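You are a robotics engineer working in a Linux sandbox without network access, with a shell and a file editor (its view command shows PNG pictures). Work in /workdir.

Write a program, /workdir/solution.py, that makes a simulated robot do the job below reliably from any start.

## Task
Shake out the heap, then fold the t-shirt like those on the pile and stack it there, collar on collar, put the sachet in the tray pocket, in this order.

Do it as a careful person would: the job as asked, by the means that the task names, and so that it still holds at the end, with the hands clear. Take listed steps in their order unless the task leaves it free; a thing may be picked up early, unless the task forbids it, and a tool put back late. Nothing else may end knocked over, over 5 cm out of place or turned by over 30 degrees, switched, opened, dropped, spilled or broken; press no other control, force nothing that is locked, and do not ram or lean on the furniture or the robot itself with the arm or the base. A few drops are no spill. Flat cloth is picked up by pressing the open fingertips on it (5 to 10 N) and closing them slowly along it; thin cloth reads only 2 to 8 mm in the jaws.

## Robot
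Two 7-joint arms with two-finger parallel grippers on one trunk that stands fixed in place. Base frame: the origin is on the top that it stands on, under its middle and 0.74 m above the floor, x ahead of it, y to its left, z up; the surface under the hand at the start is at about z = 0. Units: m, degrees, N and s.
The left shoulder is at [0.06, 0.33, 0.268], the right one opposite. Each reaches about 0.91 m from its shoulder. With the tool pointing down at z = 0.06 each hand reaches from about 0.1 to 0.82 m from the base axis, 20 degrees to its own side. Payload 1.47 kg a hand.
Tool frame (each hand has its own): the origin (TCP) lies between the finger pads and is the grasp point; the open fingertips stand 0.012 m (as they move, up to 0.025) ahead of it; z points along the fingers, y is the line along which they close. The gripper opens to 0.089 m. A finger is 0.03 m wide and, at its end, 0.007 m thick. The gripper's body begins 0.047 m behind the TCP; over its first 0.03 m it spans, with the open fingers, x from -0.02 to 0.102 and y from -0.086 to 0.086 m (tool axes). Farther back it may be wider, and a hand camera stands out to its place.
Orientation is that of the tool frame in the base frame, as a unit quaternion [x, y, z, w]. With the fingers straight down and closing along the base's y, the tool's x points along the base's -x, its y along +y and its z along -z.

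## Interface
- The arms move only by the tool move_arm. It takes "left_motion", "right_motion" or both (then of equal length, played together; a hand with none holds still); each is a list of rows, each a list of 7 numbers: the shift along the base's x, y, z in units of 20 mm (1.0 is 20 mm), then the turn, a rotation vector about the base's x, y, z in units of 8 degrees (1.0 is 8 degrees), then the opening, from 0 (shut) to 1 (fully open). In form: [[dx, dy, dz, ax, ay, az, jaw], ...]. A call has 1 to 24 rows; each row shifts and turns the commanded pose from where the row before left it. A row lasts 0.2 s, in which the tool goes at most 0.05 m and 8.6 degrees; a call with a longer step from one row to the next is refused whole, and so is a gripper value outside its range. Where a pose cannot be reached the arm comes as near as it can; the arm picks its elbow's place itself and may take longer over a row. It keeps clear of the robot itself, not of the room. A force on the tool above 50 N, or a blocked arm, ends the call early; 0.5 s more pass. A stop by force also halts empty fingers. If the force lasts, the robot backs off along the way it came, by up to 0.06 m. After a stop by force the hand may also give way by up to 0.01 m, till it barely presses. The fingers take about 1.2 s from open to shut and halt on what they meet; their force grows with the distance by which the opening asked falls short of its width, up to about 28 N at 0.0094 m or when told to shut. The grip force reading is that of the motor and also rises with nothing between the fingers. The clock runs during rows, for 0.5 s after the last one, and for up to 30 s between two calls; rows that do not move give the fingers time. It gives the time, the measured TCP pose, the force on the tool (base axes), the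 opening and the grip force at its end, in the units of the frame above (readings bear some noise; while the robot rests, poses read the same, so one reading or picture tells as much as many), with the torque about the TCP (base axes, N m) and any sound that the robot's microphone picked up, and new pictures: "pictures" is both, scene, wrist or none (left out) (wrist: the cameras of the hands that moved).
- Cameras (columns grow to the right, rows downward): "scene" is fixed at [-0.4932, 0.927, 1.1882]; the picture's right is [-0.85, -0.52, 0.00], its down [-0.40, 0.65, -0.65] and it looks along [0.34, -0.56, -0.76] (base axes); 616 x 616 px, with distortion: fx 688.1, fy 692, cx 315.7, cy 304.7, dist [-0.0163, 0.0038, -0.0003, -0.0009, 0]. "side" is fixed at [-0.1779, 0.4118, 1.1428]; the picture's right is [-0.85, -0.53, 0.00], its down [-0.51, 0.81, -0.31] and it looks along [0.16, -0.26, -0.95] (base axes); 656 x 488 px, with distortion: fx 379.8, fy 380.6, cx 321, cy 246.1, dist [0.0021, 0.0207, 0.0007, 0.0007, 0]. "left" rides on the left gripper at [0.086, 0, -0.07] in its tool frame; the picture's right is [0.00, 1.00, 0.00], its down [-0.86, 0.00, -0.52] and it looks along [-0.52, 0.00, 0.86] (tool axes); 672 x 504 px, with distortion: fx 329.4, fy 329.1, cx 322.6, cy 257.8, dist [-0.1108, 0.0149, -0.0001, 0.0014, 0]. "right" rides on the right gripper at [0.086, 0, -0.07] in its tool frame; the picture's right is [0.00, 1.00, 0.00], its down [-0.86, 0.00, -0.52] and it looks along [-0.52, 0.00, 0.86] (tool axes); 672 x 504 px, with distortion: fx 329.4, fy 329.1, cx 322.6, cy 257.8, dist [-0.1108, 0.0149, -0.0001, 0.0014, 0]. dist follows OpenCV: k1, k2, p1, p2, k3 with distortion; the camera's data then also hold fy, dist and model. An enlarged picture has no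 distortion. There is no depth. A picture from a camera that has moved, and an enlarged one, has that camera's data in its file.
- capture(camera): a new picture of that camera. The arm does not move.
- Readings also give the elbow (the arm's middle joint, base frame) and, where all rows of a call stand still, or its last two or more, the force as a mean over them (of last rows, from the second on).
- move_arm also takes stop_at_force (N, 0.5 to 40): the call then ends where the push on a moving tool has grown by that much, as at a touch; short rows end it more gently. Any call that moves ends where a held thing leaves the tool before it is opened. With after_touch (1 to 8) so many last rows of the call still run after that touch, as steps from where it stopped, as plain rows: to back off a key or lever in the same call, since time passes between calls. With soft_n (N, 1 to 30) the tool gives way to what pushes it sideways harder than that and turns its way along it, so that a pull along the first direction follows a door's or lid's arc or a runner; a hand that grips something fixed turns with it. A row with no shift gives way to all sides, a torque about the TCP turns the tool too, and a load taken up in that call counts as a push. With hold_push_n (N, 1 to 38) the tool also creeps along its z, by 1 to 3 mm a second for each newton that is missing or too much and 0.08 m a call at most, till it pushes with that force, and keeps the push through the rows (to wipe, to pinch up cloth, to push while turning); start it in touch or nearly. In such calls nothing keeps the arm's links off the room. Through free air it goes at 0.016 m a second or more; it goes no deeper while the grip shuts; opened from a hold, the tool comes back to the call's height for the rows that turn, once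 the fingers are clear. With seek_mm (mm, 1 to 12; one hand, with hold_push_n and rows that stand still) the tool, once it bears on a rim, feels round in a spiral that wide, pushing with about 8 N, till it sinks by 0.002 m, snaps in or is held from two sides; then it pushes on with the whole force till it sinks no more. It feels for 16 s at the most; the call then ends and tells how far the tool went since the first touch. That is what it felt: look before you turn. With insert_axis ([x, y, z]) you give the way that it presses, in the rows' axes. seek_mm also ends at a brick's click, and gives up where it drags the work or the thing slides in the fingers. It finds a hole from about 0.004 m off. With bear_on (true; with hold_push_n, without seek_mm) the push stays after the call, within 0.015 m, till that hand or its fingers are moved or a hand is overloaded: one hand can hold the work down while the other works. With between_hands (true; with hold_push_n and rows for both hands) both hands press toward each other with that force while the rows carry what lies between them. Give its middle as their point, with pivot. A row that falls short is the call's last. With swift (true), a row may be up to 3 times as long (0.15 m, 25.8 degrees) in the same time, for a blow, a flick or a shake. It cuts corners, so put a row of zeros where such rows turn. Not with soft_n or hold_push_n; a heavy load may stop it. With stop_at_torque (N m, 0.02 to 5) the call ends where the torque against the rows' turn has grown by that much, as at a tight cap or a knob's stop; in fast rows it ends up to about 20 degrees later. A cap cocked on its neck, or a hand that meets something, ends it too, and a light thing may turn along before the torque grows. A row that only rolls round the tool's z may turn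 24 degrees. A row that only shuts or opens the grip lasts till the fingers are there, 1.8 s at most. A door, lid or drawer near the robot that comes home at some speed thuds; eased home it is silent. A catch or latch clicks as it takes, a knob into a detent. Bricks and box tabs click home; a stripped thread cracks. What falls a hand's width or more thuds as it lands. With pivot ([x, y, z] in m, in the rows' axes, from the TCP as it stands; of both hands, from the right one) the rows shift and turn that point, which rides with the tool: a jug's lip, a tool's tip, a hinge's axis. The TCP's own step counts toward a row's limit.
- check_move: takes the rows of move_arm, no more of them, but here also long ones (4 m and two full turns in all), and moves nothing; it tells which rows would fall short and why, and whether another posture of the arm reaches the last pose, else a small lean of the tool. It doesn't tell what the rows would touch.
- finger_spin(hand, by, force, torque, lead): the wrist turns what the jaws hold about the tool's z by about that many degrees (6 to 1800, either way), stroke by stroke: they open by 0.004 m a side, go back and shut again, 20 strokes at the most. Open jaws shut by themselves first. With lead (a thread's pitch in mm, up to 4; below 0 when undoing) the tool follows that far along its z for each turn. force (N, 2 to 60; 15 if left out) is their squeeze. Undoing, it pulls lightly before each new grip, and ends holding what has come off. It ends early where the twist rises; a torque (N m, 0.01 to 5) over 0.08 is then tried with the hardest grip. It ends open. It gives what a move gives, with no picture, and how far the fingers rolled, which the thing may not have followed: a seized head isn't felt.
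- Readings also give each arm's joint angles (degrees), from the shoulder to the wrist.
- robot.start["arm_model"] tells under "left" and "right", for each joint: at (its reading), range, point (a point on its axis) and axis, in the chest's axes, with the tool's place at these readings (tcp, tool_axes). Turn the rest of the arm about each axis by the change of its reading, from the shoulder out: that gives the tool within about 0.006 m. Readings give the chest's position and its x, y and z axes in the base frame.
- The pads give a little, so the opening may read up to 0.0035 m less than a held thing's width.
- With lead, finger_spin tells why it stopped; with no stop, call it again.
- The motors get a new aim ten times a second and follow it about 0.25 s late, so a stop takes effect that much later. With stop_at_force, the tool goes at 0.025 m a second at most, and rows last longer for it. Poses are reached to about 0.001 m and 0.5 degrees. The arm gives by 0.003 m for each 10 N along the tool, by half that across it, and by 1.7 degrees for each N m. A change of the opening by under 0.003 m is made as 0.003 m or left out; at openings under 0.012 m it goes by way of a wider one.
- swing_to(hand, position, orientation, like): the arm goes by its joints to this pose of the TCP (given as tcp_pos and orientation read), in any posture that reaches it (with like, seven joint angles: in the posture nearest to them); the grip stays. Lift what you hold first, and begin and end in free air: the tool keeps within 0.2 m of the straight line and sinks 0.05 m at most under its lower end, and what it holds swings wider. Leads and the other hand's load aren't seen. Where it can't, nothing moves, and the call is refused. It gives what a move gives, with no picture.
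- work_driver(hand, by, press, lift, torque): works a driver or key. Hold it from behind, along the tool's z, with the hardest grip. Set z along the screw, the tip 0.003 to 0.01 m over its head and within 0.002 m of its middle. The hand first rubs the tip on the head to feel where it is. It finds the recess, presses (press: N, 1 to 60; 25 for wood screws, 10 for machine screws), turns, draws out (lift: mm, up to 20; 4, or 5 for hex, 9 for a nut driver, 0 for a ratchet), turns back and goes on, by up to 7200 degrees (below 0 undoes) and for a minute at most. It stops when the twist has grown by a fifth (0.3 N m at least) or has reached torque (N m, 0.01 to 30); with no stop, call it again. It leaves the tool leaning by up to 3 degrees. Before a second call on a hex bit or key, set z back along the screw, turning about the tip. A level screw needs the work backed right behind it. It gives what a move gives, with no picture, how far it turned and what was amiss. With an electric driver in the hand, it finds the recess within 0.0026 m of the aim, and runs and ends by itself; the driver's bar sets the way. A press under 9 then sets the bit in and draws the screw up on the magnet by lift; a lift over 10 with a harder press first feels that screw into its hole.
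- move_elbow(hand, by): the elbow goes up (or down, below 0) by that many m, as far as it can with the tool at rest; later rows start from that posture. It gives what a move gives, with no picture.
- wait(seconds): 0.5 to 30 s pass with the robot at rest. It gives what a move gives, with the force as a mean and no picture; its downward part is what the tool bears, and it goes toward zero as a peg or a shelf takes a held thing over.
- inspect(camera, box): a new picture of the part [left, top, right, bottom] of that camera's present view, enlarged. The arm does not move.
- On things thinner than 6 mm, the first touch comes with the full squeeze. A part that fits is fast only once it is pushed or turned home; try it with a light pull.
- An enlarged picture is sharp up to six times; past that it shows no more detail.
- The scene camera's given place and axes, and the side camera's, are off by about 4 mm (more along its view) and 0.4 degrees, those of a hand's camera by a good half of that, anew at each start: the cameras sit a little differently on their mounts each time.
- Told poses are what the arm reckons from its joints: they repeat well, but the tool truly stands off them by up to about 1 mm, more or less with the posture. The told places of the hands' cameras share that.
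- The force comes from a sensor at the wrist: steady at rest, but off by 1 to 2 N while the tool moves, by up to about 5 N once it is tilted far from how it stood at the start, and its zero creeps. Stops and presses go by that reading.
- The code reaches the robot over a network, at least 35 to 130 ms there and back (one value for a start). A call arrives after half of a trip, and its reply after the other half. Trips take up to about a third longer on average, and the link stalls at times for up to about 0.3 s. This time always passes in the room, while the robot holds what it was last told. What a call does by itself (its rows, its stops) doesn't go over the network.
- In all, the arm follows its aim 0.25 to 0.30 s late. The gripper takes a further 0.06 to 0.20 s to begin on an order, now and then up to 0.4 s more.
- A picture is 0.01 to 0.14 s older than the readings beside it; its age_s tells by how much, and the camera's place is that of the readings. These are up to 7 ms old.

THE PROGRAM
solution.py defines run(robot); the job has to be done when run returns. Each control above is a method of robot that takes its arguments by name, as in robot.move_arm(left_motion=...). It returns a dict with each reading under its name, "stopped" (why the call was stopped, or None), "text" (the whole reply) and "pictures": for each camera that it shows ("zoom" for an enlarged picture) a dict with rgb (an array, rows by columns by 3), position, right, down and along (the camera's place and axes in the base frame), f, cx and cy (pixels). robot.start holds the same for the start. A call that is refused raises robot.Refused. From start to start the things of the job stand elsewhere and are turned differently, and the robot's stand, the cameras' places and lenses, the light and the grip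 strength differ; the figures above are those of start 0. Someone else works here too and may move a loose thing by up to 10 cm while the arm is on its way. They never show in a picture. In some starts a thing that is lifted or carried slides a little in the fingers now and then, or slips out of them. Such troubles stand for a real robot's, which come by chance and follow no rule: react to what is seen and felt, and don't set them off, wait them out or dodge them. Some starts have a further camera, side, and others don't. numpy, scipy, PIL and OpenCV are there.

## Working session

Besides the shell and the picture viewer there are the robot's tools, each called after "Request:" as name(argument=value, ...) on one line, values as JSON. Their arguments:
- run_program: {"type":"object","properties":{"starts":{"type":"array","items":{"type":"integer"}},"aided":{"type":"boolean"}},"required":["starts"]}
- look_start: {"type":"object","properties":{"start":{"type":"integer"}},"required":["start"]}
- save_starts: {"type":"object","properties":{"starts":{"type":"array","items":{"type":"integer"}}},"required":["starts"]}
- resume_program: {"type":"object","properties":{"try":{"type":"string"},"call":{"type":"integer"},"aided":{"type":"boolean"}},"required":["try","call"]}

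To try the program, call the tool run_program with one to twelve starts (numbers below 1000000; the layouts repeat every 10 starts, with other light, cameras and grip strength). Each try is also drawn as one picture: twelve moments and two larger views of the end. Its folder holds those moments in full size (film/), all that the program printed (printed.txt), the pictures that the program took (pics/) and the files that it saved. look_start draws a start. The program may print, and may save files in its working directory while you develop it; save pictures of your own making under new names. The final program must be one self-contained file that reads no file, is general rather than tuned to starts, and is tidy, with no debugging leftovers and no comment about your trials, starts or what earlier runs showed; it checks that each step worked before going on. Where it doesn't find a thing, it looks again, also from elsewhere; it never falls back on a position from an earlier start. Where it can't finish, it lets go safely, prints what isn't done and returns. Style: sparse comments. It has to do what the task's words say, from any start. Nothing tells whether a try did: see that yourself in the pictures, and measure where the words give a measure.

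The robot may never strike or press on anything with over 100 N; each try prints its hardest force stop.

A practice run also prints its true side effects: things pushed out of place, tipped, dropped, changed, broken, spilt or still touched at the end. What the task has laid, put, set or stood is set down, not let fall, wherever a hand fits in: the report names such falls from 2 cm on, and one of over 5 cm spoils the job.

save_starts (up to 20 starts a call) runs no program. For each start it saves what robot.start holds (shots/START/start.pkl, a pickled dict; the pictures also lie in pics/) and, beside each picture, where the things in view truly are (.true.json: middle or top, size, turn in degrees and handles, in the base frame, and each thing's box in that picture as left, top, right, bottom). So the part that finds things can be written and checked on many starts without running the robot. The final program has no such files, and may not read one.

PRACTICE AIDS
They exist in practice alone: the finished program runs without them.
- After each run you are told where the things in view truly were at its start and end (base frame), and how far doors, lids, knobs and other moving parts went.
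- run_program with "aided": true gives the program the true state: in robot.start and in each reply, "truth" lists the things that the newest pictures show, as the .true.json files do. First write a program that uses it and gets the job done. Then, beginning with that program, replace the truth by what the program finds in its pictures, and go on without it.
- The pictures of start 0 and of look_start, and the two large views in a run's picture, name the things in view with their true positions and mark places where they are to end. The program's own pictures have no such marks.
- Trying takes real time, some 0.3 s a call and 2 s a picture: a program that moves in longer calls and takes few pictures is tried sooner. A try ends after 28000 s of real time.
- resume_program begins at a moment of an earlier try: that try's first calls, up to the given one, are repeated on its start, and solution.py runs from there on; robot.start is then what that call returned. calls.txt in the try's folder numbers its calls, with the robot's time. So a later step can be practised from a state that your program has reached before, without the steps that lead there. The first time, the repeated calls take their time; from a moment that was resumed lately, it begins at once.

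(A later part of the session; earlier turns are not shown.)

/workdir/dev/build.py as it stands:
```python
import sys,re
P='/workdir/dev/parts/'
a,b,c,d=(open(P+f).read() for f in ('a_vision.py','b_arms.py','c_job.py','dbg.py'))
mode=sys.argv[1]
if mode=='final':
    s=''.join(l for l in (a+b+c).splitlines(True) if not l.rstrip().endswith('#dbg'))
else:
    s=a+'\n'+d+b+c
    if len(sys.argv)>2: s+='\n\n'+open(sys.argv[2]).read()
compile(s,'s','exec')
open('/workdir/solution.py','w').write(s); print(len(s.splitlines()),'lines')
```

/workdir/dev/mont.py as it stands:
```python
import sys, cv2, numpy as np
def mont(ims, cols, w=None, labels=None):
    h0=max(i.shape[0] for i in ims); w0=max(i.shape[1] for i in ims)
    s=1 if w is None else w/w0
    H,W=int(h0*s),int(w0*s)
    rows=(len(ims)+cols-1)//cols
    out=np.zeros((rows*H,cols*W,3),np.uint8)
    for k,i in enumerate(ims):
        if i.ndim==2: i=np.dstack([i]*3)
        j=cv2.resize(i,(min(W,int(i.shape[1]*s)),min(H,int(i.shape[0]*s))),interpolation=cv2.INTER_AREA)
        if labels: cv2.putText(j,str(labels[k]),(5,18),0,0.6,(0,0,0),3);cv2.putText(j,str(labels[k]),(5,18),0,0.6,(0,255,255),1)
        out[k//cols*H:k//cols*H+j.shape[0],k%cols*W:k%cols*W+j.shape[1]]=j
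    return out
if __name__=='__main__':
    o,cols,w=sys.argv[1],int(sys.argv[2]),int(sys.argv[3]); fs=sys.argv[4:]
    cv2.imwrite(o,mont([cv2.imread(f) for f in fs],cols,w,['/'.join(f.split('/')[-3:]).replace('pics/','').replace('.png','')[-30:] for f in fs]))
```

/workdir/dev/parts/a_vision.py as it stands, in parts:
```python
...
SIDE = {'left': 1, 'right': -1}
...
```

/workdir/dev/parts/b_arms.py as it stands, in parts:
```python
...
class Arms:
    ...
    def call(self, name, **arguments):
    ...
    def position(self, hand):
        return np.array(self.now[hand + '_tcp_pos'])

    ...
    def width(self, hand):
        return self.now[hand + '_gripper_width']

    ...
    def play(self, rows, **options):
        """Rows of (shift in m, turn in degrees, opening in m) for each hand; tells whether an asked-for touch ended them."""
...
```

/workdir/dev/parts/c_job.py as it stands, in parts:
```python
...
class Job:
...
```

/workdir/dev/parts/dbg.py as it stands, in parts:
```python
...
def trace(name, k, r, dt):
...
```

```bash
cd /workdir; for s in 80 90 91 86; do echo == $s; awk '/^@1[4-9] |^@2[0-4] /{p=1} /^@25 /{p=0} p' runs/037_start$s/trace.txt | cut -c1-150 | sed 's/ q=.*//; s/real=[0-9.]*//; s/the force on.*//'; done | head -150; grep -h -m1 span runs/02[0-9]_start*/log.txt | awk '{print $3}' | tr '\n' ' '
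```

```text
== 80
@14 swing_to t=23.2 
     r [0.3289, -0.3499, 0.1494] w=0.0888 g=0.0 F=[0.5, -0.4, 0.3]
@15 swing_to t=25.4 
     l [0.2556, -0.1809, 0.1501] w=0.0888 g=0.0 F=[0.0, -0.7, 0.2]
@16 move_arm t=26.8 
     l [0.2562, -0.1808, 0.0323] w=0.0451 g=0.2 F=[-0.2, -0.6, 3.4]
     r [0.3296, -0.3497, 0.032] w=0.0451 g=0.4 F=[0.9, -0.1, 2.0]
@17 move_arm t=31.2 
     l [0.2584, -0.1829, 0.028] w=0.0025 g=27.8 F=[0.2, -0.3, 6.4]
     r [0.33, -0.3482, 0.0287] w=0.0031 g=28.0 F=[0.2, 0.7, 5.5]
@18 move_arm t=35.4 
     l [0.2603, 0.1216, 0.4971] w=0.002 g=28.1 F=[0.1, -0.3, -0.6]
     r [0.2598, -0.06, 0.4973] w=0.0031 g=28.0 F=[0.7, -0.5, -0.5]
@19 move_arm t=41.3  STOP=stopped in row 14 (left hand): 
     l [0.2599, 0.2434, 0.498] w=0.002 g=28.1 F=[0.3, -3.4, -0.2]
     r [0.2585, -0.1842, 0.4985] w=0.0031 g=27.7 F=[0.4, 2.4, -0.4]
@20 move_arm t=42.1 
     l [0.2601, 0.2243, 0.5003] w=0.002 g=28.1 F=[0.2, -0.8, -0.2]
     r [0.2607, -0.1641, 0.5003] w=0.0031 g=27.7 F=[0.8, -0.4, -0.5]
@21 move_arm t=44.3 
     l [0.2597, 0.2243, 0.4989] w=0.002 g=28.6 F=[0.1, -0.6, -0.2]
     r [0.2608, -0.1638, 0.5004] w=0.0031 g=27.8 F=[0.3, -0.3, -0.5]
@22 move_arm t=46.1  STOP=stopped in row 3 (right hand): 
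     l [0.2606, 0.2432, 0.4993] w=0.002 g=27.8 F=[0.2, -3.1, 0.0]
     r [0.2603, -0.1837, 0.5006] w=0.0031 g=28.3 F=[0.1, 2.6, -0.5]
@22 span 0.415
@23 move_arm t=50.5 
     l [0.5497, 0.2375, 0.0359] w=0.0025 g=27.8 F=[-0.2, -1.6, 0.5]
     r [0.5511, -0.1764, 0.036] w=0.0031 g=28.2 F=[0.4, 1.1, 0.0]
@24 move_arm t=52.5 
     l [0.55, 0.2377, 0.037] w=0.0221 g=0.1 F=[0.2, -0.5, 0.1]
     r [0.551, -0.1772, 0.0354] w=0.0232 g=0.1 F=[0.7, -0.7, -0.3]
== 90
@14 swing_to t=23.0 
     r [0.3347, -0.3509, 0.1496] w=0.0888 g=0.1 F=[0.0, -0.1, -0.2]
@15 swing_to t=25.2 
     l [0.2618, -0.1812, 0.1496] w=0.0888 g=0.0 F=[0.4, 0.4, 0.0]
@16 move_arm t=26.6 
     l [0.2608, -0.1818, 0.0328] w=0.0448 g=0.5 F=[0.0, -0.1, 2.5]
     r [0.3353, -0.3508, 0.0317] w=0.0456 g=0.3 F=[-0.5, 0.0, 2.9]
@17 move_arm t=32.9 
     l [0.2631, -0.184, 0.0322] w=0.0032 g=24.0 F=[-0.2, -0.6, 5.8]
     r [0.3359, -0.3493, 0.0295] w=0.0036 g=19.2 F=[-0.6, 0.6, 5.3]
@18 move_arm t=36.5 
     l [0.2586, 0.1223, 0.4957] w=0.0028 g=23.6 F=[-0.2, -0.3, -0.5]
     r [0.2587, -0.0604, 0.4975] w=0.0036 g=17.9 F=[-0.4, 0.0, -0.7]
@19 move_arm t=39.5  STOP=stopped in row 6 (right hand): 
     l [0.2587, 0.1721, 0.4965] w=0.0032 g=23.9 F=[-0.5, -2.8, -0.2]
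     r [0.2585, -0.1099, 0.4974] w=0.0036 g=19.1 F=[0.1, 2.9, -0.6]
@20 move_arm t=40.3 
     l [0.261, 0.1505, 0.5011] w=0.0028 g=23.8 F=[0.0, -0.2, -0.4]
     r [0.2609, -0.0911, 0.5004] w=0.0036 g=18.4 F=[0.2, 0.3, -0.6]
@21 move_arm t=41.8 
     l [0.2605, 0.1513, 0.5006] w=0.0028 g=23.5 F=[-0.4, -0.3, 0.0]
     r [0.2611, -0.0911, 0.5003] w=0.0036 g=18.3 F=[0.3, 0.4, -0.2]
@22 move_arm t=43.6  STOP=stopped in row 3 (right hand): 
     l [0.2606, 0.1704, 0.5006] w=0.0032 g=24.3 F=[-0.4, -2.5, -0.5]
     r [0.2602, -0.1112, 0.5003] w=0.0036 g=18.8 F=[-0.1, 2.6, -0.4]
@22 span 0.270
@23 move_arm t=48.1 
     l [0.5552, 0.165, 0.0367] w=0.0028 g=23.3 F=[-0.7, -1.8, 1.4]
     r [0.555, -0.1044, 0.0365] w=0.0036 g=18.7 F=[0.0, 1.5, 0.1]
@24 move_arm t=49.3 
     l [0.5551, 0.165, 0.0355] w=0.0228 g=0.2 F=[-0.4, 0.2, 1.2]
     r [0.5549, -0.1058, 0.0353] w=0.0236 g=0.0 F=[0.0, 0.0, 0.0]
== 91
@14 swing_to t=22.2 
     r [0.3534, -0.2697, 0.1495] w=0.0887 g=0.0 F=[0.2, 0.1, -0.3]
@15 swing_to t=24.6 
     l [0.2472, -0.1167, 0.1499] w=0.0887 g=0.0 F=[0.0, 0.3, 0.2]
@16 move_arm t=26.1 
     l [0.2478, -0.1161, 0.0319] w=0.0453 g=0.7 F=[-0.3, -0.1, 3.1]
     r [0.3526, -0.2693, 0.0312] w=0.045 g=0.1 F=[0.0, 0.0, 2.3]
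@17 move_arm t=35.5 
     l [0.2494, -0.1177, 0.0321] w=0.0025 g=27.9 F=[0.6, -0.3, 6.1]
     r [0.3522, -0.2674, 0.0292] w=0.0077 g=3.2 F=[-0.6, 1.3, 5.8]
@18 move_arm t=38.8 
     l [0.2588, 0.1225, 0.496] w=0.0025 g=27.8 F=[-0.1, -0.1, -0.1]
     r [0.2589, -0.0613, 0.4976] w=0.004 g=26.7 F=[0.0, 0.3, -0.3]
@19 move_arm t=41.9  STOP=stopped in row 7 (left hand): 
     l [0.2593, 0.1752, 0.4972] w=0.0025 g=27.4 F=[-0.2, -2.6, -0.4]
     r [0.2594, -0.1143, 0.4983] w=0.004 g=27.1 F=[-0.1, 2.8, -0.2]
@20 move_arm t=42.7 
     l [0.2601, 0.1551, 0.5] w=0.0025 g=28.0 F=[-0.1, 0.2, -0.5]
     r [0.2601, -0.0952, 0.5002] w=0.0037 g=26.8 F=[0.0, 0.2, -0.1]
@21 move_arm t=44.0 
     l [0.2599, 0.1549, 0.5003] w=0.0025 g=28.0 F=[0.0, 0.0, -0.1]
     r [0.2603, -0.0948, 0.4999] w=0.0037 g=26.6 F=[0.4, 0.8, -0.8]
@22 move_arm t=45.8  STOP=stopped in row 3 (left hand): 
     l [0.2598, 0.1752, 0.5] w=0.0025 g=28.1 F=[0.0, -2.3, -0.3]
     r [0.2597, -0.1148, 0.4998] w=0.004 g=27.4 F=[-0.1, 2.8, -0.1]
@22 span 0.278
@23 move_arm t=50.0 
     l [0.5607, 0.1685, 0.0368] w=0.0025 g=28.0 F=[0.0, -1.1, 0.9]
     r [0.5606, -0.1089, 0.0369] w=0.004 g=26.7 F=[-0.2, 1.2, 1.0]
@24 move_arm t=51.4 
     l [0.5611, 0.1696, 0.0363] w=0.0223 g=0.1 F=[-0.1, 0.4, 0.5]
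     r [0.5612, -0.1099, 0.0362] w=0.0239 g=0.1 F=[-0.1, 0.3, 0.0]
== 86
@14 swing_to t=22.2 
     r [0.3549, -0.2901, 0.1496] w=0.0887 g=0.1 F=[0.0, -0.2, 0.0]
@15 swing_to t=24.4 
     l [0.2759, -0.1269, 0.1503] w=0.0887 g=0.2 F=[0.2, 0.1, 0.0]
@16 move_arm t=25.8 
     l [0.2765, -0.1263, 0.0321] w=0.0456 g=0.3 F=[-0.5, -0.3, 2.8]
     r [0.3545, -0.2901, 0.0317] w=0.0448 g=0.2 F=[-0.5, 0.2, 1.7]
@17 move_arm t=30.5 
     l [0.2785, -0.1285, 0.0324] w=0.0021 g=25.1 F=[0.9, -0.5, 6.1]
     r [0.3542, -0.2886, 0.0289] w=0.0032 g=23.9 F=[-0.4, -0.1, 4.6]
@18 move_arm t=33.7 
     l [0.2588, 0.121, 0.4944] w=0.0021 g=25.2 F=[0.3, -0.2, -0.8]
     r [0.2587, -0.0587, 0.4968] w=0.0032 g=24.2 F=[0.2, 0.0, -0.9]
@19 move_arm t=37.0  STOP=stopped in row 7 (left hand): 
     l [0.2594, 0.1786, 0.4965] w=0.0021 g=25.9 F=[-0.1, -2.9, -0.7]
     r [0.2595, -0.1169, 0.4987] w=0.0032 g=23.8 F=[0.4, 2.5, -0.3]
@20 move_arm t=37.8 
     l [0.2604, 0.1576, 0.5006] w=0.0021 g=25.5 F=[-0.1, -0.4, -0.6]
     r [0.2604, -0.0978, 0.4997] w=0.0032 g=23.8 F=[0.5, 0.4, -0.5]
@21 move_arm t=39.1 
     l [0.2603, 0.1582, 0.5001] w=0.0021 g=25.2 F=[-0.3, -0.3, -0.9]
     r [0.2606, -0.0984, 0.4986] w=0.0032 g=24.1 F=[0.7, 0.2, -0.2]
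@22 move_arm t=40.9  STOP=stopped in row 3 (left hand): 
     l [0.2604, 0.1776, 0.5002] w=0.0021 g=25.9 F=[-0.2, -2.5, -0.6]
     r [0.2601, -0.1177, 0.4994] w=0.0032 g=24.1 F=[0.4, 2.5, -0.5]
@22 span 0.283
@23 move_arm t=45.3 
     l [0.551, 0.172, 0.037] w=0.0021 g=25.6 F=[-0.5, -1.2, 0.5]
     r [0.5507, -0.1097, 0.0369] w=0.0032 g=24.0 F=[0.3, 1.4, 0.5]
@24 move_arm t=46.5 
     l [0.5507, 0.1722, 0.0358] w=0.0217 g=0.1 F=[0.1, 0.5, 0.6]
     r [0.5507, -0.1122, 0.0353] w=0.0232 g=0.1 F=[0.3, 0.1, -0.1]
0.357 0.421 0.416 0.401 0.468 0.422 0.240 0.333 0.420 0.363 spread 0.431 0.416 0.424 0.422 0.414 0.434 0.427 0.427 0.423 0.417 0.427 0.419 0.427 0.421 0.418 0.432 0.424 0.431 0.429 0.435 0.414 0.418 0.428 0.417 0.425 0.424 0.424 0.424 0.421 0.428 0.421 0.418 0.418 0.432 
```

```bash
cd /workdir; python - <<'E'
import cv2,sys,glob
sys.path.insert(0,'dev')
from mont import mont
ims=[];L=[]
for s in (80,90,81,91,86,84):
    for k in ('d03_ends','d04_spread'):
        im=cv2.imread(f'runs/037_start{s}/{k}.jpg'); 
        import numpy as np
        c=np.zeros((470 if 1 else 0,560,3),np.uint8)
        if k=='d03_ends': im=cv2.resize(im,None,fx=1.6,fy=1.6,interpolation=cv2.INTER_CUBIC)
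        g=np.median(im[:,:,0][im[:,:,0]>im[:,:,2]]); im=cv2.convertScaleAbs(im,alpha=190/g)
        im=im[:470,:560]; c[:im.shape[0],:im.shape[1]]=im; ims.append(c); L.append(f'{s} {k}')
cv2.imwrite('view/a.jpg',mont(ims,4,490,L))
E
```

```text
(no output)
```

View /workdir/view/a.jpg

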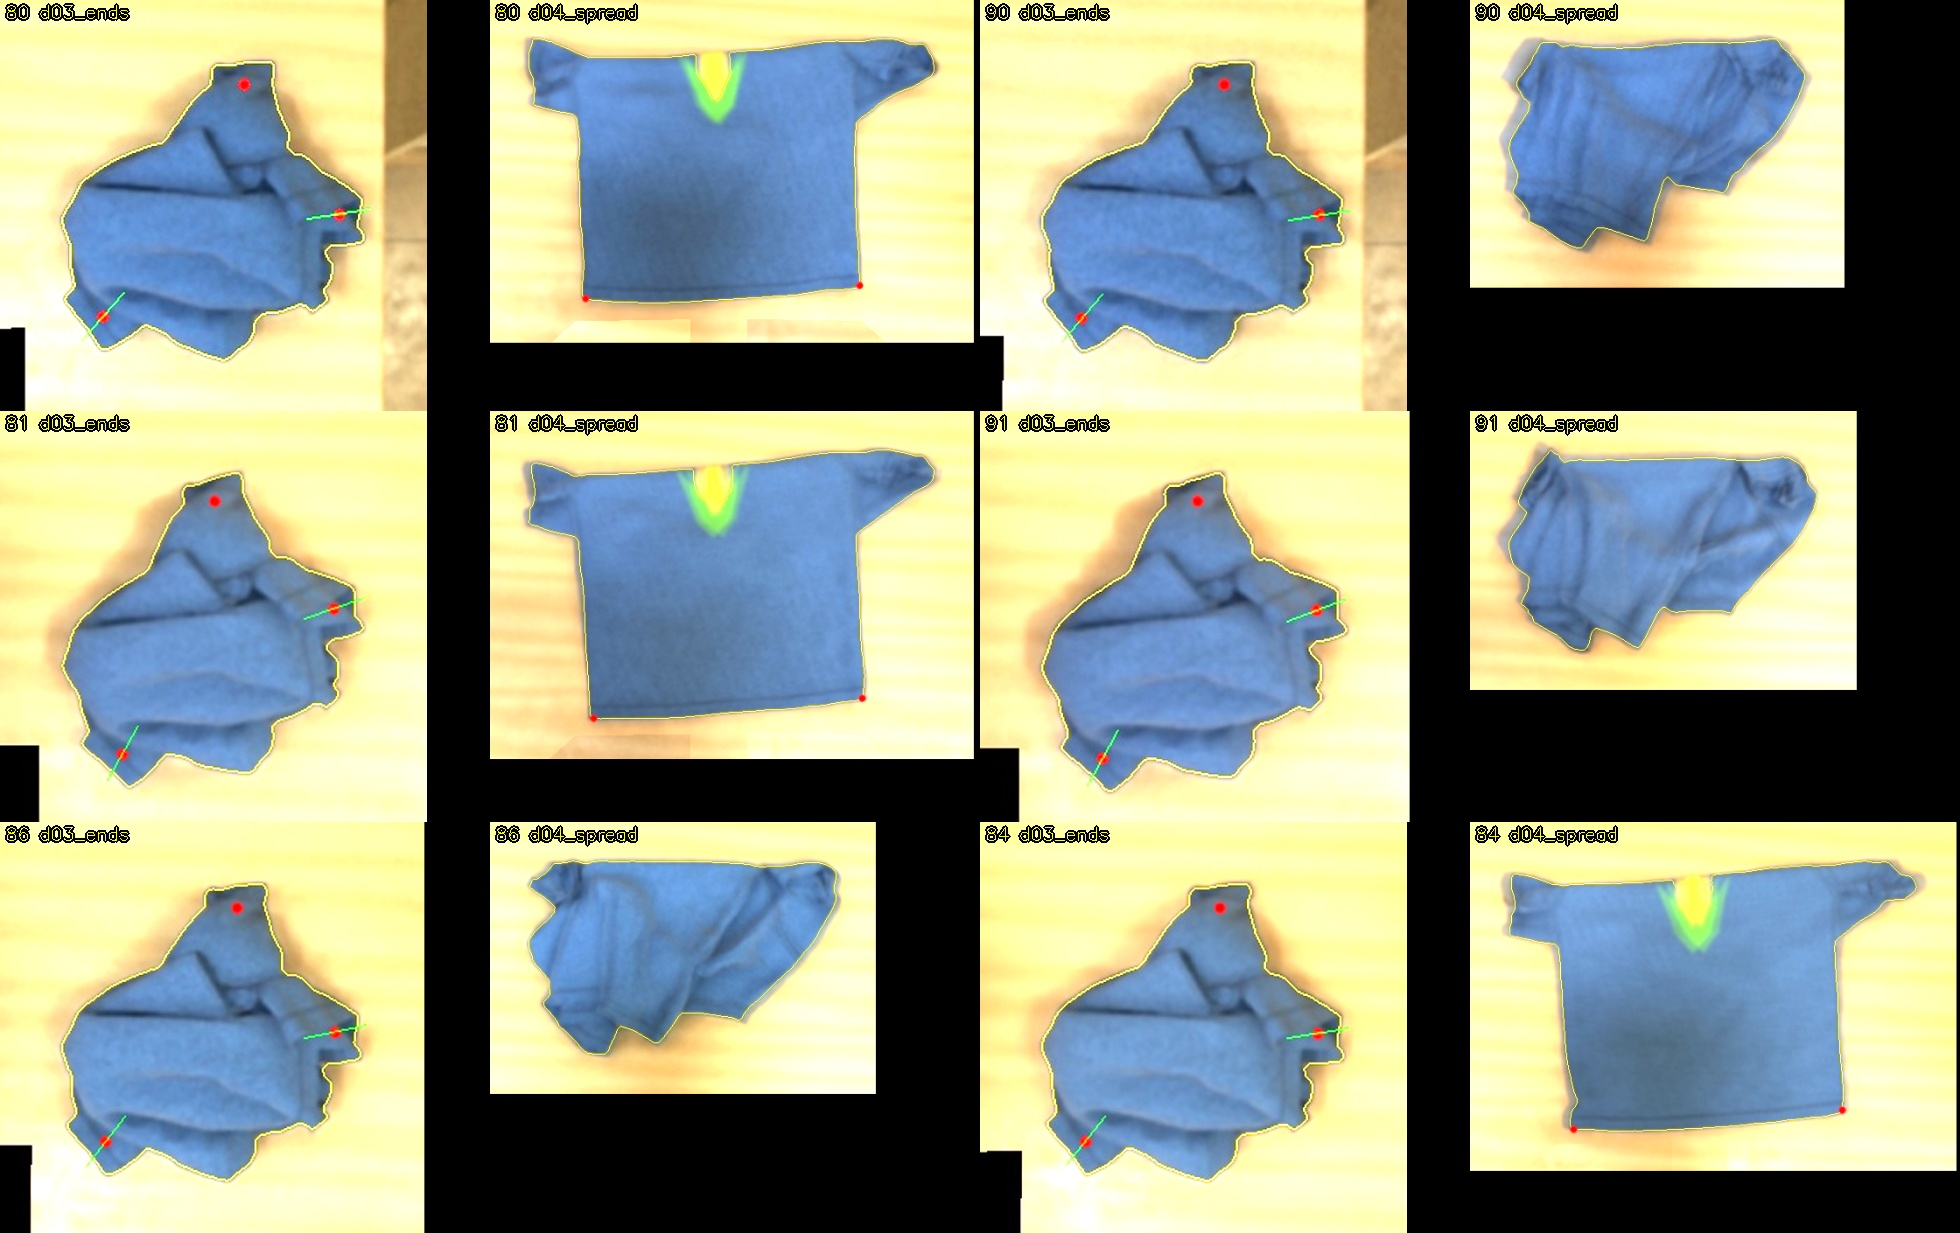

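```bash
cd /workdir; python - <<'E'
import re,glob,json
import numpy as np
np.set_printoptions(precision=4,suppress=True)
# true corners per layout (from run output)
C={0:([0.32,-0.357],[0.278,-0.179],[0.323,-0.261]),1:([0.34,-0.276],[0.265,-0.109],[0.325,-0.181]),2:([0.301,-0.335],[0.293,-0.152],[0.322,-0.241]),3:([0.318,-0.366],[0.286,-0.185],[0.326,-0.269]),4:([0.335,-0.259],[0.289,-0.081],[0.336,-0.162]),5:([0.329,-0.275],[0.301,-0.094],[0.339,-0.179]),6:([0.345,-0.295],[0.297,-0.118],[0.345,-0.198]),7:([0.327,-0.27],[0.307,-0.088],[0.342,-0.175]),8:([0.374,-0.255],[0.29,-0.092],[0.353,-0.16]),9:([0.388,-0.288],[0.292,-0.131],[0.36,-0.195])}
rows=[]
for d in sorted(glob.glob('runs/02[5-9]_*')+glob.glob('runs/037_*')):
    try: t=open(d+'/trace.txt').read()
    except: continue
    m=re.search(r'd03 ends \{right: \[\[(.*?)\], (.*?), .*?left: \[\[(.*?)\], (.*?),',t)
    sp=re.search(r'span ([0-9.]+)',t)
    if not m or not sp: continue
    s=int(d.split('start')[1]); R,L,M=map(np.array,C[s%10])
    r=np.array(m.group(1).split(),float); l=np.array(m.group(3).split(),float); ri,li=float(m.group(2)),float(m.group(4))
    u=lambda a:np.array([np.cos(np.radians(a)),np.sin(np.radians(a))])
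    rest=t[m.end():]; z=re.findall(r'     l \[[^,]*, [^,]*, ([0-9.]+)\] w=([0-9.]+)',rest)
    zz=next((a,b) for a,b in z if float(b)<0.02)
    rows.append((float((l-L)@u(li)),d[5:],np.array([(l-L)@u(li),(l-L)@u(li+90)]),np.array([(r-R)@u(ri),(r-R)@u(ri+90)]),zz,sp.group(1)))
for r in sorted(rows,key=lambda r:r[0]): print(*r[1:])
E
for d in 037_start88 025_start73; do echo == $d; awk '/^@29 hem/{p=1} /^@37 /{p=0} p' runs/$d/trace.txt | cut -c1-170 | sed 's/ q=.*//; s/real=[0-9.]*//'; done
```

```text
025_start79 [-0.0168 -0.0198] [ 0.0039 -0.0077] ('0.0275', '0.0027') 0.417
037_start84 [-0.0154 -0.0176] [ 0.0065 -0.0093] ('0.0277', '0.0028') 0.418
037_start80 [-0.0153 -0.0159] [ 0.0055 -0.01  ] ('0.028', '0.0025') 0.415
025_start74 [-0.0152 -0.0162] [ 0.0063 -0.0103] ('0.0272', '0.0024') 0.414
037_start82 [-0.015  -0.0124] [ 0.0064 -0.0128] ('0.029', '0.0024') 0.422
037_start87 [-0.015  -0.0148] [ 0.0064 -0.0133] ('0.0272', '0.0026') 0.417
025_start78 [-0.0147 -0.0175] [ 0.0051 -0.0086] ('0.0296', '0.002') 0.423
037_start81 [-0.0139 -0.0181] [ 0.0039 -0.0099] ('0.0286', '0.0023') 0.412
025_start71 [-0.0134 -0.0169] [ 0.0062 -0.0096] ('0.0279', '0.0024') 0.416
025_start70 [-0.0131 -0.0154] [ 0.0042 -0.0118] ('0.0268', '0.0024') 0.431
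037_start88 [-0.0129 -0.0211] [ 0.0001 -0.0076] ('0.0324', '0.006') 0.436
025_start77 [-0.0127 -0.0155] [ 0.0035 -0.0121] ('0.0274', '0.002') 0.427
037_start85 [-0.0126 -0.017 ] [ 0.0022 -0.0102] ('0.0287', '0.0023') 0.423
037_start91 [-0.0123 -0.0149] [ 0.0021 -0.0146] ('0.0321', '0.0025') 0.278
037_start89 [-0.0121 -0.018 ] [ 0.0021 -0.0112] ('0.0301', '0.002') 0.421
037_start90 [-0.0115 -0.0126] [ 0.0036 -0.0158] ('0.0322', '0.0032') 0.270
025_start72 [-0.0115 -0.019 ] [ 0.0024 -0.0109] ('0.0325', '0.002') 0.424
037_start86 [-0.0114 -0.0194] [ 0.0032 -0.0098] ('0.0324', '0.0021') 0.283
025_start76 [-0.0111 -0.0166] [ 0.0046 -0.0131] ('0.0304', '0.0019') 0.427
025_start75 [-0.0105 -0.0178] [ 0.0033 -0.0103] ('0.0324', '0.0019') 0.434
037_start83 [-0.0101 -0.0211] [ 0.0003 -0.0081] ('0.0321', '0.0023') 0.428
025_start73 [-0.0096 -0.0203] [-0.0001 -0.011 ] ('0.0322', '0.0059') 0.422
== 037_start88
@29 hem grips {left: [[0.332 0.163], 0, 270.000], right: [[ 0.336 -0.105], 0, 90.000]} True
@30 swing_to t=63.4 
     l [0.3315, 0.1635, 0.1497] w=0.0887 g=0.1 F=[-0.4, 0.0, -0.1]
@31 swing_to t=65.6 
     r [0.3357, -0.1053, 0.1496] w=0.0887 g=0.1 F=[0.1, -0.1, 0.1]
@32 move_arm t=67.0 
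     l [0.3321, 0.1622, 0.0304] w=0.0452 g=0.1 F=[-0.2, 0.3, -0.2]
     r [0.3365, -0.1047, 0.0309] w=0.0447 g=0.0 F=[0.2, 0.1, 0.1]
@33 move_arm t=75.8 
     l [0.3351, 0.1619, 0.0271] w=0.0075 g=4.8 F=[-1.8, 0.6, 7.2]
     r [0.3398, -0.1033, 0.0269] w=0.008 g=2.9 F=[0.6, -0.3, 6.2]
@34 move_arm t=78.8 
     l [0.2585, 0.1633, 0.4969] w=0.0067 g=2.5 F=[-0.5, 0.0, -0.2]
     r [0.2576, -0.104, 0.4962] w=0.0035 g=20.7 F=[-0.1, 0.1, -0.4]
@35 move_arm t=80.4  STOP=stopped in row 4 (left hand): the held thing left the tool; the commanded pose is now the measured one
     l [0.2591, 0.1931, 0.4972] w=0.0 g=13.7 F=[-0.7, 0.1, 0.0]
     r [0.2577, -0.1339, 0.4975] w=0.0035 g=20.5 F=[0.2, -0.2, -0.3]
@35 FAILED stopped in row 4 (left hand): the held thing left the tool; the commanded pose is now the measured one
@36 move_arm t=81.7 
     l [0.259, 0.1935, 0.4972] w=0.02 g=0.1 F=[-0.6, 0.4, 0.1]
== 025_start73
@29 hem grips {left: [[0.309 0.157], 4, 274.000], right: [[ 0.322 -0.115], 4, 94.000]} True
@30 swing_to t=63.9 
     l [0.309, 0.1565, 0.1498] w=0.0889 g=0.0 F=[-0.1, -0.2, 0.0]
@31 swing_to t=66.0 
     r [0.322, -0.1152, 0.1498] w=0.0889 g=0.1 F=[-0.1, -0.4, 0.1]
@32 move_arm t=67.3 
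     l [0.3094, 0.1573, 0.0315] w=0.0448 g=0.1 F=[0.2, -0.5, 0.7]
     r [0.3213, -0.1152, 0.031] w=0.0451 g=0.0 F=[0.0, 0.0, 0.5]
@33 move_arm t=75.9 
     l [0.3125, 0.1565, 0.0266] w=0.008 g=4.8 F=[0.2, -0.7, 6.0]
     r [0.324, -0.1143, 0.0267] w=0.0035 g=18.0 F=[0.6, -0.7, 5.8]
@34 move_arm t=78.9 
     l [0.2586, 0.1666, 0.4964] w=0.0038 g=21.0 F=[-0.1, -0.2, -0.5]
     r [0.2592, -0.107, 0.4953] w=0.0035 g=17.1 F=[0.0, -0.5, -0.1]
@35 move_arm t=80.4  STOP=stopped in row 3 (right hand): the force on the tool changed by as much as was asked; the commanded pose now l
     l [0.2586, 0.1794, 0.4965] w=0.0038 g=21.4 F=[-0.3, -3.2, -0.3]
     r [0.2585, -0.1199, 0.4966] w=0.0035 g=18.0 F=[-0.2, 2.8, -0.1]
@36 move_arm t=81.2 
     l [0.2603, 0.1602, 0.5008] w=0.0038 g=20.4 F=[-0.3, 0.0, -0.1]
     r [0.2606, -0.1, 0.5] w=0.0035 g=17.5 F=[0.1, -0.3, -0.3]
```

```bash
cd /workdir; ls runs/037_start88; sed -n 30,38p runs/037_start88/calls.txt | cut -c1-400; python - <<'E'
import re,glob
for d in sorted(glob.glob('runs/037_*')+glob.glob('runs/025_*')):
    t=open(d+'/trace.txt').read()
    calls=re.findall(r'@(\d+) (\w+) t=([0-9.]+)[^\n]*\n((?:     [lr] [^\n]*\n)*)',t)
    out=[];prev=None
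    for n,name,tt,body in calls:
        hs={h:(float(w),float(g),float(F.split(',')[2])) for h,w,g,F in re.findall(r' ([lr]) \[.*?\] w=([-0-9.]+) g=([-0-9.]+) F=\[(.*?)\]',body)}
        if prev and name=='move_arm' and hs and all(h in prev[1] and prev[1][h][0]>0.04 and hs[h][0]<0.02 for h in hs):
            out.append(f"{float(tt)-prev[0]:.1f}:"+'/'.join(f'{w*1000:.1f}' + ('*' if g<12 else '') for w,g,f in hs.values()))
        prev=(float(tt),hs)
    print(d[5:],' '.join(out))
E
```

```text
calls.txt
d01_pile.jpg
d02_spread.jpg
d03_ends.jpg
d04_spread.jpg
d05_spread.jpg
d06_ends.jpg
d07_spread.jpg
d08_ends.jpg
d09_spread.jpg
d10_ends.jpg
d11_spread.jpg
d12_ends.jpg
d13_spread.jpg
d14_ends.jpg
d15_spread.jpg
d16_ends.jpg
d17_spread.jpg
d18_ends.jpg
d19_spread.jpg
d20_spread.jpg
d21_spread.jpg
d22_spread.jpg
d23_spread.jpg
d24_spread.jpg
d25_spread.jpg
d26_ends.jpg
d27_spread.jpg
d28_ends.jpg
d29_spread.jpg
d30_ends.jpg
film
film.png
log.txt
pics
printed.txt
solution.py
trace.txt
30 63.4 s swing_to
31 65.6 s swing_to
32 67.0 s move_arm
33 75.8 s move_arm
34 78.8 s move_arm
35 80.4 s move_arm
36 81.7 s move_arm
37 83.5 s move_arm
38 85.1 s swing_to
025_start70 13.2:2.4/2.4 9.2:7.7*/3.8 4.8:3.5/3.8 2.4:3.5/3.8* 2.4:3.8*/3.8* 2.5:5.9/4.9 2.5:3.8
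025_start71 12.2:2.4/3.5 9.3:7.3*/5.9* 2.5:4.6*/4.6* 3.1:3.8*/3.5 3.0:4.9/5.9* 3.8:3.8 9.1:6.6/7.7* 4.5:8.0/4.6 9.3:4.6/6.6* 9.1:3.2/8.0* 9.0:8.0*/6.3* 13.1:5.3*/5.9*
025_start72 5.7:2.0/3.2 9.3:7.6*/6.0* 2.4:4.4/4.0* 3.0:3.2/3.6 2.7:4.0/4.8 8.4:7.2*
025_start73 9.0:5.9*/7.3* 8.6:8.0*/3.5 8.7:6.3*/6.3* 8.9:8.0*/6.6* 11.4:8.0*/3.5 9.0:3.5/6.3* 9.6:2.8/8.0* 9.2:7.7*/7.3* 10.2:7.7*/5.9*
025_start74 13.4:2.4/6.3* 13.7:8.1*/6.9* 2.6:3.9/3.6 3.0:3.9/3.9* 2.5:3.9/4.5 2.4:3.9
025_start75 5.0:1.9/2.9 9.2:4.1/7.7* 2.5:3.1/4.1* 2.4:5.5*/4.3* 3.0:4.1/5.3
025_start76 13.4:1.9/6.0* 9.7:7.6*/6.7* 2.4:4.0/4.3* 2.5:4.0*/4.8* 3.0:5.6*/6.7 4.7:8.9*
025_start77 13.3:2.0/4.8* 8.9:3.6/5.6* 8.4:6.5*/5.3* 2.4:4.1/4.4* 2.4:3.6*/4.4 9.4:5.3*/6.8* 10.6:3.2/8.0* 10.5:4.1*/3.6 13.2:4.4*/3.2 10.7:5.6*/6.0*
025_start78 3.9:2.0/3.6 9.4:8.1*/7.2* 2.4:4.4*/3.2 2.4:3.6*/4.0* 3.2:4.4/6.0 13.2:7.2*
025_start79 13.6:2.7/3.6 9.6:7.1*/7.1* 3.0:3.2/4.1* 2.4:3.6/4.8* 3.0:4.1/4.1* 8.4:7.7/8.8* 8.8:4.1/7.1* 9.0:8.3*/3.2 9.0:8.0*/3.2 8.4:8.8*/3.6 8.4:2.0/8.0* 9.3:8.0*/7.1*
037_start80 4.4:2.5/3.1 9.0:7.3*/3.9 2.4:3.9/2.8* 2.4:3.6*/3.9 2.4:5.3/5.6 2.4:5.9
037_start81 5.0:2.3/3.6 9.8:6.8*/7.2* 2.4:4.4*/3.6 2.4:3.6*/4.8* 2.9:4.8/4.4 2.4:5.6
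037_start82 4.8:2.4/4.6 4.6:4.6/3.8 2.3:3.8/4.6* 2.3:3.8/3.5* 2.6:4.6/5.9* 8.7:8.4* 9.4:8.0*/6.6* 3.9:4.6/5.9 3.8:6.3/3.8 4.0:3.8/3.8 3.8:3.5/3.5 5.9:3.5/3.8 9.6:3.5/4.6
037_start83 9.3:2.3/7.5* 4.7:4.0/4.0 2.5:4.0*/3.6* 2.4:3.2/4.8* 2.6:4.8/4.8 2.4:4.8
037_start84 10.3:2.8/3.9 9.1:3.9/8.7* 2.5:4.4*/3.7 2.5:3.2/3.9* 2.7:5.3/4.4 2.4:4.8
037_start85 5.1:2.3/3.5 9.4:7.4*/3.9 2.4:3.9*/3.9* 2.4:3.5*/3.9* 3.1:6.2/5.9 2.4:4.7
037_start86 4.7:2.1/3.2 8.4:8.4*/7.6* 9.2:8.0*/3.6 9.0:3.2/7.2* 9.2:3.6/8.4* 5.2:3.2/4.0 8.9:7.6*/3.6 9.0:7.2*/3.6 4.4:4.0/3.6 5.8:2.9/3.6 5.2:3.6/3.2 8.8:7.6*/4.0 9.0:8.0*/3.2 7.2:4.0/4.0 8.6:8.0*/3.2 9.0:7.6*/3.6 8.7:2.9/7.2* 8.7:3.2/8.0*
037_start87 9.1:2.6/3.5 8.4:7.7*/8.0* 2.4:4.8*/5.1* 2.5:3.2/3.5 2.6:4.5/5.1 4.2:6.7
037_start88 9.8:6.0*/6.7* 8.8:7.5*/8.0* 13.0:7.3/3.5 8.4:8.5*/7.5* 9.0:6.7*/3.5 9.2:7.3*/6.7* 8.6:7.5*/6.5* 9.0:3.5/7.5* 9.0:3.5/7.3* 8.6:6.7*/6.5* 5.4:4.5/3.5 9.5:6.7*/6.5* 8.4:7.5*/7.5* 9.0:6.7*/8.5*
037_start89 4.6:2.0/4.1 9.3:6.0*/6.9* 2.4:3.2/3.6 2.4:3.2/3.6* 2.5:5.2/5.2 2.3:7.1
037_start90 6.3:3.2/3.6 9.6:3.6/7.2* 9.9:8.0*/4.8 8.8:8.8*/6.8* 8.4:8.4*/8.4* 9.0:7.6*/8.0* 4.9:2.0/3.6 8.8:8.4*/6.8* 9.3:6.0/7.2* 4.4:4.0/3.6 4.7:4.4/3.6 8.4:7.6*/3.6 9.3:7.2*/6.8*
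037_start91 9.4:2.5/7.7* 9.1:4.0/6.5* 5.2:2.8/3.1 9.2:5.9*/2.8 9.2:5.9*/3.7 9.6:3.7/3.7 10.8:5.6*/5.9* 4.5:2.5/3.7 4.9:2.5/3.1 4.2:3.1/3.1 13.0:6.8*/3.1 4.6:4.3/3.1
```

```bash
cd /workdir; python - <<'E'
import re,glob
for d in sorted(glob.glob('runs/037_*')+glob.glob('runs/02[5-9]_*')):
    try: t=open(d+'/trace.txt').read()
    except: continue
    calls=re.findall(r'@(\d+) (\w+) t=([0-9.]+)([^\n]*)\n((?:     [lr] [^\n]*\n)*)',t)
    out=[];n_air=0
    for n,name,tt,rest,body in calls:
        for h,p,w,g in re.findall(r' ([lr]) \[(.*?)\] w=([-0-9.]+) g=([-0-9.]+) F=',body):
            z=float(p.split(',')[2])
            if float(w)<0.012 and z>0.04:
                n_air+=1
                if float(g)<12 or float(w)<0.001: out.append(f'@{n}{h} z{z:.2f} w{float(w)*1000:.1f} g{g}')
    if out: print(d[5:],n_air,out)
E
awk '/^@36 /{p=1} /^@40 /{p=0} p' runs/025_start73/trace.txt | cut -c1-170 | sed 's/ q=.*//; s/real=[0-9.]*//'; awk '/^@112 /{p=1} /^@120 /{p=0} p' runs/037_start82/trace.txt | cut -c1-170 | sed 's/real=[0-9.]*//'; awk '/^@58 side/{p=1} /^@62 /{p=0} p' runs/037_start81/trace.txt | cut -c1-170 | sed 's/real=[0-9.]*//';  awk '/^@58 side/{p=1} /^@62 /{p=0} p' runs/037_start84/trace.txt | cut -c1-170 | sed 's/real=[0-9.]*//'
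```

```text
025_start70 45 ['@120r z0.04 w3.8 g6.7', '@132l z0.04 w3.8 g11.2', '@132r z0.04 w3.8 g8.2']
025_start71 92 ['@53l z0.04 w4.6 g5.6', '@53r z0.04 w4.6 g5.9', '@66l z0.04 w3.8 g4.3', '@121r z0.50 w6.3 g3.0', '@122r z0.50 w6.6 g3.6', '@175r z0.50 w7.3 g3.8', '@176r z0.50 w7.7 g4.3', '@177r z0.50 w6.6 g3.1', '@207l z0.49 w4.6 g3.1', '@208l z0.50 w4.6 g3.3', '@209l z0.50 w4.6 g2.7', '@210l z0.50 w4.6 g2.4', '@211l z0.50 w4.6 g2.8']
025_start72 31 ['@85r z0.04 w4.0 g4.4', '@128l z0.09 w6.4 g4.3']
025_start73 98 ['@53l z0.49 w5.9 g2.6', '@54l z0.50 w0.0 g15.9', '@73r z0.50 w6.6 g2.4', '@74r z0.50 w7.3 g3.6', '@75r z0.50 w6.6 g2.5', '@76r z0.50 w6.6 g2.4', '@77r z0.50 w7.3 g2.9', '@188r z0.50 w5.6 g2.1', '@189r z0.50 w5.3 g1.9', '@190r z0.50 w5.3 g1.6']
025_start74 31 ['@66r z0.04 w3.9 g7.3']
025_start75 30 ['@69r z0.04 w4.1 g7.1', '@81l z0.04 w5.3 g2.4', '@81r z0.04 w4.3 g5.9']
025_start76 31 ['@69r z0.04 w4.0 g5.5', '@81l z0.04 w4.0 g4.6', '@81r z0.04 w4.8 g3.0', '@113l z0.09 w8.4 g10.8']
025_start77 82 ['@18r z0.50 w4.1 g2.8', '@19r z0.50 w4.4 g4.3', '@85r z0.50 w5.3 g4.6', '@86r z0.50 w4.8 g3.3', '@87r z0.50 w4.8 g3.6', '@88r z0.50 w4.8 g3.5', '@89r z0.50 w4.8 g3.7', '@90r z0.47 w4.8 g4.0', '@91r z0.08 w4.8 g3.1', '@120r z0.04 w4.1 g2.9', '@133l z0.04 w3.6 g9.7', '@193l z0.50 w4.1 g5.4', '@194l z0.50 w4.1 g5.4', '@195l z0.50 w4.1 g5.1', '@196l z0.50 w4.1 g4.3', '@197l z0.50 w4.4 g5.6', '@209r z0.50 w6.0 g5.2', '@210r z0.50 w6.5 g5.3', '@211r z0.50 w6.0 g4.3']
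025_start78 31 ['@69l z0.04 w4.4 g4.8', '@82r z0.04 w4.0 g11.0', '@114l z0.09 w6.0 g3.1']
025_start79 101 ['@53r z0.04 w4.1 g7.7', '@66r z0.04 w4.4 g7.1', '@79r z0.06 w4.1 g8.5', '@99r z0.49 w8.3 g10.1']
028_start62 24 ['@34l z0.50 w4.3 g4.3', '@35l z0.50 w4.3 g4.1', '@36l z0.50 w4.3 g3.6', '@37l z0.50 w4.3 g3.8', '@38l z0.50 w4.3 g4.1', '@39l z0.47 w4.3 g4.1', '@40l z0.08 w4.3 g4.0']
028_start72 24 ['@18r z0.50 w4.8 g4.8']
028_start74 24 ['@18r z0.50 w6.0 g2.7', '@19r z0.50 w6.3 g3.5', '@20r z0.50 w6.0 g2.7', '@21r z0.50 w5.7 g3.2', '@22r z0.50 w6.3 g4.4']
028_start75 24 ['@18l z0.50 w2.4 g11.2', '@19l z0.50 w2.4 g10.4', '@20l z0.50 w2.4 g10.6', '@21l z0.50 w2.4 g10.6', '@22l z0.50 w2.4 g11.2']
028_start76 24 ['@34l z0.50 w5.3 g2.0']
028_start77 24 ['@34r z0.50 w4.8 g5.7', '@35r z0.50 w4.8 g5.6', '@36r z0.50 w4.8 g5.0', '@37r z0.50 w4.8 g5.2', '@38r z0.50 w4.8 g5.6', '@39r z0.47 w4.8 g5.5', '@40r z0.08 w4.8 g5.1']
029_start62 24 ['@18r z0.50 w4.3 g4.0', '@19r z0.50 w4.8 g5.2', '@20r z0.50 w4.3 g3.3', '@21r z0.50 w4.3 g3.7', '@22r z0.50 w4.8 g5.5']
029_start74 24 ['@18r z0.50 w5.1 g2.3', '@19r z0.50 w5.7 g2.6', '@20r z0.50 w5.1 g2.2', '@21r z0.50 w5.1 g2.3', '@22r z0.50 w5.7 g3.2']
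029_start76 24 ['@34r z0.50 w6.0 g2.7']
037_start80 31 ['@69r z0.04 w2.8 g8.7', '@81l z0.04 w3.6 g8.1']
037_start81 31 ['@69l z0.04 w4.0 g9.2', '@81l z0.04 w3.6 g11.7', '@81r z0.04 w4.8 g5.6']
037_start82 118 ['@75r z0.04 w3.8 g3.3', '@87r z0.04 w3.5 g7.1']
037_start83 31 ['@75l z0.04 w4.0 g7.7', '@75r z0.04 w3.6 g8.6', '@87r z0.04 w4.8 g7.9']
037_start84 31 ['@63l z0.04 w4.4 g4.5', '@75r z0.04 w3.9 g9.0']
037_start85 31 ['@63l z0.04 w3.5 g8.3', '@63r z0.04 w3.9 g9.9', '@75l z0.04 w3.5 g8.1', '@75r z0.04 w3.9 g8.0']
037_start86 184 ['@82r z0.50 w8.0 g3.6', '@83r z0.50 w8.4 g5.3', '@84r z0.50 w8.0 g3.4', '@85r z0.50 w8.0 g3.8', '@86r z0.50 w8.4 g5.0']
037_start87 31 ['@69l z0.04 w4.5 g6.3']
037_start88 148 ['@34l z0.50 w6.7 g2.5', '@35l z0.50 w0.0 g13.7', '@70l z0.50 w7.5 g4.4', '@70r z0.50 w6.5 g2.6', '@71r z0.50 w7.3 g3.9', '@86l z0.50 w6.5 g2.3', '@87l z0.50 w7.3 g3.4', '@88l z0.50 w6.5 g2.2', '@89l z0.50 w6.5 g2.7', '@90l z0.50 w7.3 g2.8']
037_start89 31 ['@34r z0.50 w5.2 g4.1', '@35r z0.50 w4.8 g2.8', '@36r z0.50 w4.8 g2.9', '@37r z0.50 w4.8 g2.3', '@38r z0.50 w4.8 g2.8', '@39r z0.47 w4.8 g2.8', '@40r z0.07 w4.8 g3.3', '@81r z0.04 w3.6 g10.8']
037_start90 154 ['@34r z0.50 w6.8 g2.4', '@35r z0.50 w7.2 g3.9', '@36r z0.50 w6.8 g2.3', '@37r z0.50 w6.8 g3.0', '@38r z0.50 w7.2 g3.5', '@268l z0.50 w6.4 g2.4']
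037_start91 136 ['@34r z0.50 w5.6 g3.3', '@35r z0.50 w5.9 g5.3', '@36r z0.50 w5.6 g3.1', '@37r z0.50 w5.6 g3.1', '@38r z0.50 w5.9 g5.1']
@36 move_arm t=81.2 
     l [0.2603, 0.1602, 0.5008] w=0.0038 g=20.4 F=[-0.3, 0.0, -0.1]
     r [0.2606, -0.1, 0.5] w=0.0035 g=17.5 F=[0.1, -0.3, -0.3]
@37 move_arm t=82.5 
     l [0.2602, 0.1603, 0.5004] w=0.0038 g=21.4 F=[-0.2, -0.3, -0.6]
     r [0.2604, -0.1001, 0.5003] w=0.0035 g=17.9 F=[-0.2, -0.2, 0.0]
@38 move_arm t=84.3  STOP=stopped in row 3 (right hand): the force on the tool changed by as much as was asked; the commanded pose now l
     l [0.2597, 0.1793, 0.5001] w=0.0038 g=21.2 F=[-0.1, -3.2, -0.2]
     r [0.26, -0.1198, 0.5002] w=0.0035 g=17.8 F=[-0.1, 2.6, -0.2]
@38 span 0.287
@39 move_arm t=85.5 
     l [0.15, 0.174, 0.4703] w=0.0038 g=21.8 F=[-0.1, -1.1, 0.0]
     r [0.1503, -0.1142, 0.4695] w=0.0035 g=17.8 F=[-0.6, 0.7, -0.3]
@112 capture t=None 
@112 d11 pile {frame: F([0.171 0.568] -0.8), width: 0.179, length: 0.225, z: 0.038, fill: 0.949, out: 0.002, motif: [-0.07   0.003]}
@113 swing_to t=231.0 
     l [0.5314, 0.0889, 0.1501] w=0.0889 g=0.2 F=[0.3, -0.7, -0.1] q=[24, 16, 3, 110, -1, 54, 116]
@114 move_arm t=232.3 
     l [0.5312, 0.0895, 0.0285] w=0.0889 g=0.3 F=[0.5, -0.6, 0.5] q=[27, 28, 0, 115, 0, 37, 116]
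@115 move_arm t=234.5 
     l [0.5323, 0.089, 0.0221] w=0.0892 g=1.2 F=[-0.6, -0.1, 5.4] q=[27, 29, 0, 115, 0, 36, 116]
@116 move_arm t=239.3 
     l [0.4737, 0.6308, 0.0206] w=0.0896 g=2.4 F=[0.5, -3.0, 7.3] q=[-23, 27, -14, 119, 11, 35, 46]
@117 move_arm t=240.3  STOP=stopped in row 3 (left hand): the held thing left the tool; the commanded pose is now the measured one
     l [0.4707, 0.6313, 0.1192] w=0.0886 g=0.0 F=[0.2, -0.5, -1.1] q=[-20, 16, -17, 117, 6, 48, 49]
@117 FAILED stopped in row 3 (left hand): the held thing left the tool; the commanded pose is now the measured one
@118 move_arm t=241.1 
     l [0.4707, 0.6316, 0.1195] w=0.0889 g=0.0 F=[0.2, -0.2, -0.2] q=[-20, 16, -17, 117, 6, 48, 49]
     r [0.3296, -0.2504, 0.27] w=0.0889 g=0.1 F=[-0.2, -0.2, 0.6] q=[16, -40, 1, 144, 0, 75, 106]
@119 move_arm t=242.1 
     l [0.4705, 0.6312, 0.1591] w=0.0886 g=0.0 F=[0.3, -1.1, -0.5] q=[-20, 12, -18, 114, 4, 54, 50]
     r [0.3296, -0.2504, 0.2699] w=0.0889 g=0.1 F=[-0.1, -0.1, 0.5] q=[16, -40, 1, 144, 0, 75, 106]
@58 side -1 {right: [0.214, 0.127], left: [-0.081, 0.204]}
@59 swing_to t=116.9 
     r [0.5395, -0.1222, 0.1497] w=0.0888 g=0.0 F=[-0.2, -0.3, -0.2] q=[-5, 16, 29, 113, -6, 52, -156]
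@59 refused swing_to left [0.289, -0.215, 0.150] it found no way there; nothing moved
@59 FAILED it found no way there; nothing moved
@60 move_arm t=117.8 
     l [0.3026, 0.1599, 0.415] w=0.0884 g=0.0 F=[0.0, -0.5, 0.4] q=[51, -52, 2, 136, -24, 77, 54]
     r [0.5394, -0.1223, 0.1496] w=0.0888 g=0.0 F=[-0.1, -0.3, -0.2] q=[-5, 16, 29, 113, -6, 52, -156]
@61 move_arm t=118.8 
     l [0.3028, 0.16, 0.4149] w=0.0884 g=0.1 F=[0.0, -0.4, 0.4] q=[51, -52, 2, 136, -24, 77, 54]
     r [0.5005, -0.1233, 0.1601] w=0.0888 g=0.0 F=[0.0, 0.2, -0.6] q=[-6, 8, 31, 121, -2, 51, -157]
@58 side -1 {right: [0.212, 0.125], left: [-0.080, 0.207]}
@59 swing_to t=126.8 
     r [0.5407, -0.1202, 0.1498] w=0.0888 g=0.0 F=[-0.2, 0.2, -0.1] q=[-6, 16, 30, 113, -7, 52, -155]
@60 swing_to t=130.8 
     l [0.2881, -0.216, 0.1506] w=0.0888 g=0.1 F=[0.5, -0.1, 0.0] q=[65, 30, 4, 89, -3, 64, -108]
@61 move_arm t=132.3 
     l [0.2878, -0.2161, 0.0304] w=0.0444 g=0.1 F=[0.2, 0.0, -0.1] q=[66, 40, 3, 94, -3, 50, -107]
     r [0.5757, -0.1197, 0.0315] w=0.0453 g=0.1 F=[0.0, 0.1, 0.0] q=[-1, 34, 25, 108, -17, 40, -151]
```

```bash
cd /workdir; cat > dev/x6.py <<'E'
def run(robot):
    job = Job(robot); arms = job.arms
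    arms.jaw = {h: 0 for h in SIDE}
    def say(tag): print(tag, arms.now['t'], [(round(arms.width(h) * 1000, 1), arms.now[h + '_grip_force'], arms.position(h)[2]) for h in SIDE])
    def rows(*r, **k): arms.play({h: list(r) for h in SIDE}, **k)
    print(robot.start['text'][:600])
    say('start')
    rows([0] * 7); say('shut only')
    rows([0, 0, 0.004, 0, 0, 0, 0]); say('up 4')
    rows([0] * 7); say('shut only')
    rows([0, 0, 0.02, 0, 0, 0, 0]); say('up 20')
    rows([0] * 7); say('shut only')
    print(arms.now['text'][:400])
    rows(*[[0, 0, 0.04, 0, 0, 0, 0]] * 3); say('up 120')
    for k in range(3):
        arms.call('wait', seconds=0.5); say('wait')
    rows([0] * 6 + [0.004]); say('ask 4')
    rows([0] * 7); say('shut only')
    rows([0] * 6 + [0.001]); say('ask 1')
    rows([0] * 7); say('shut only')
E
python dev/build.py dev dev/x6.py
```

```text
1216 lines
```

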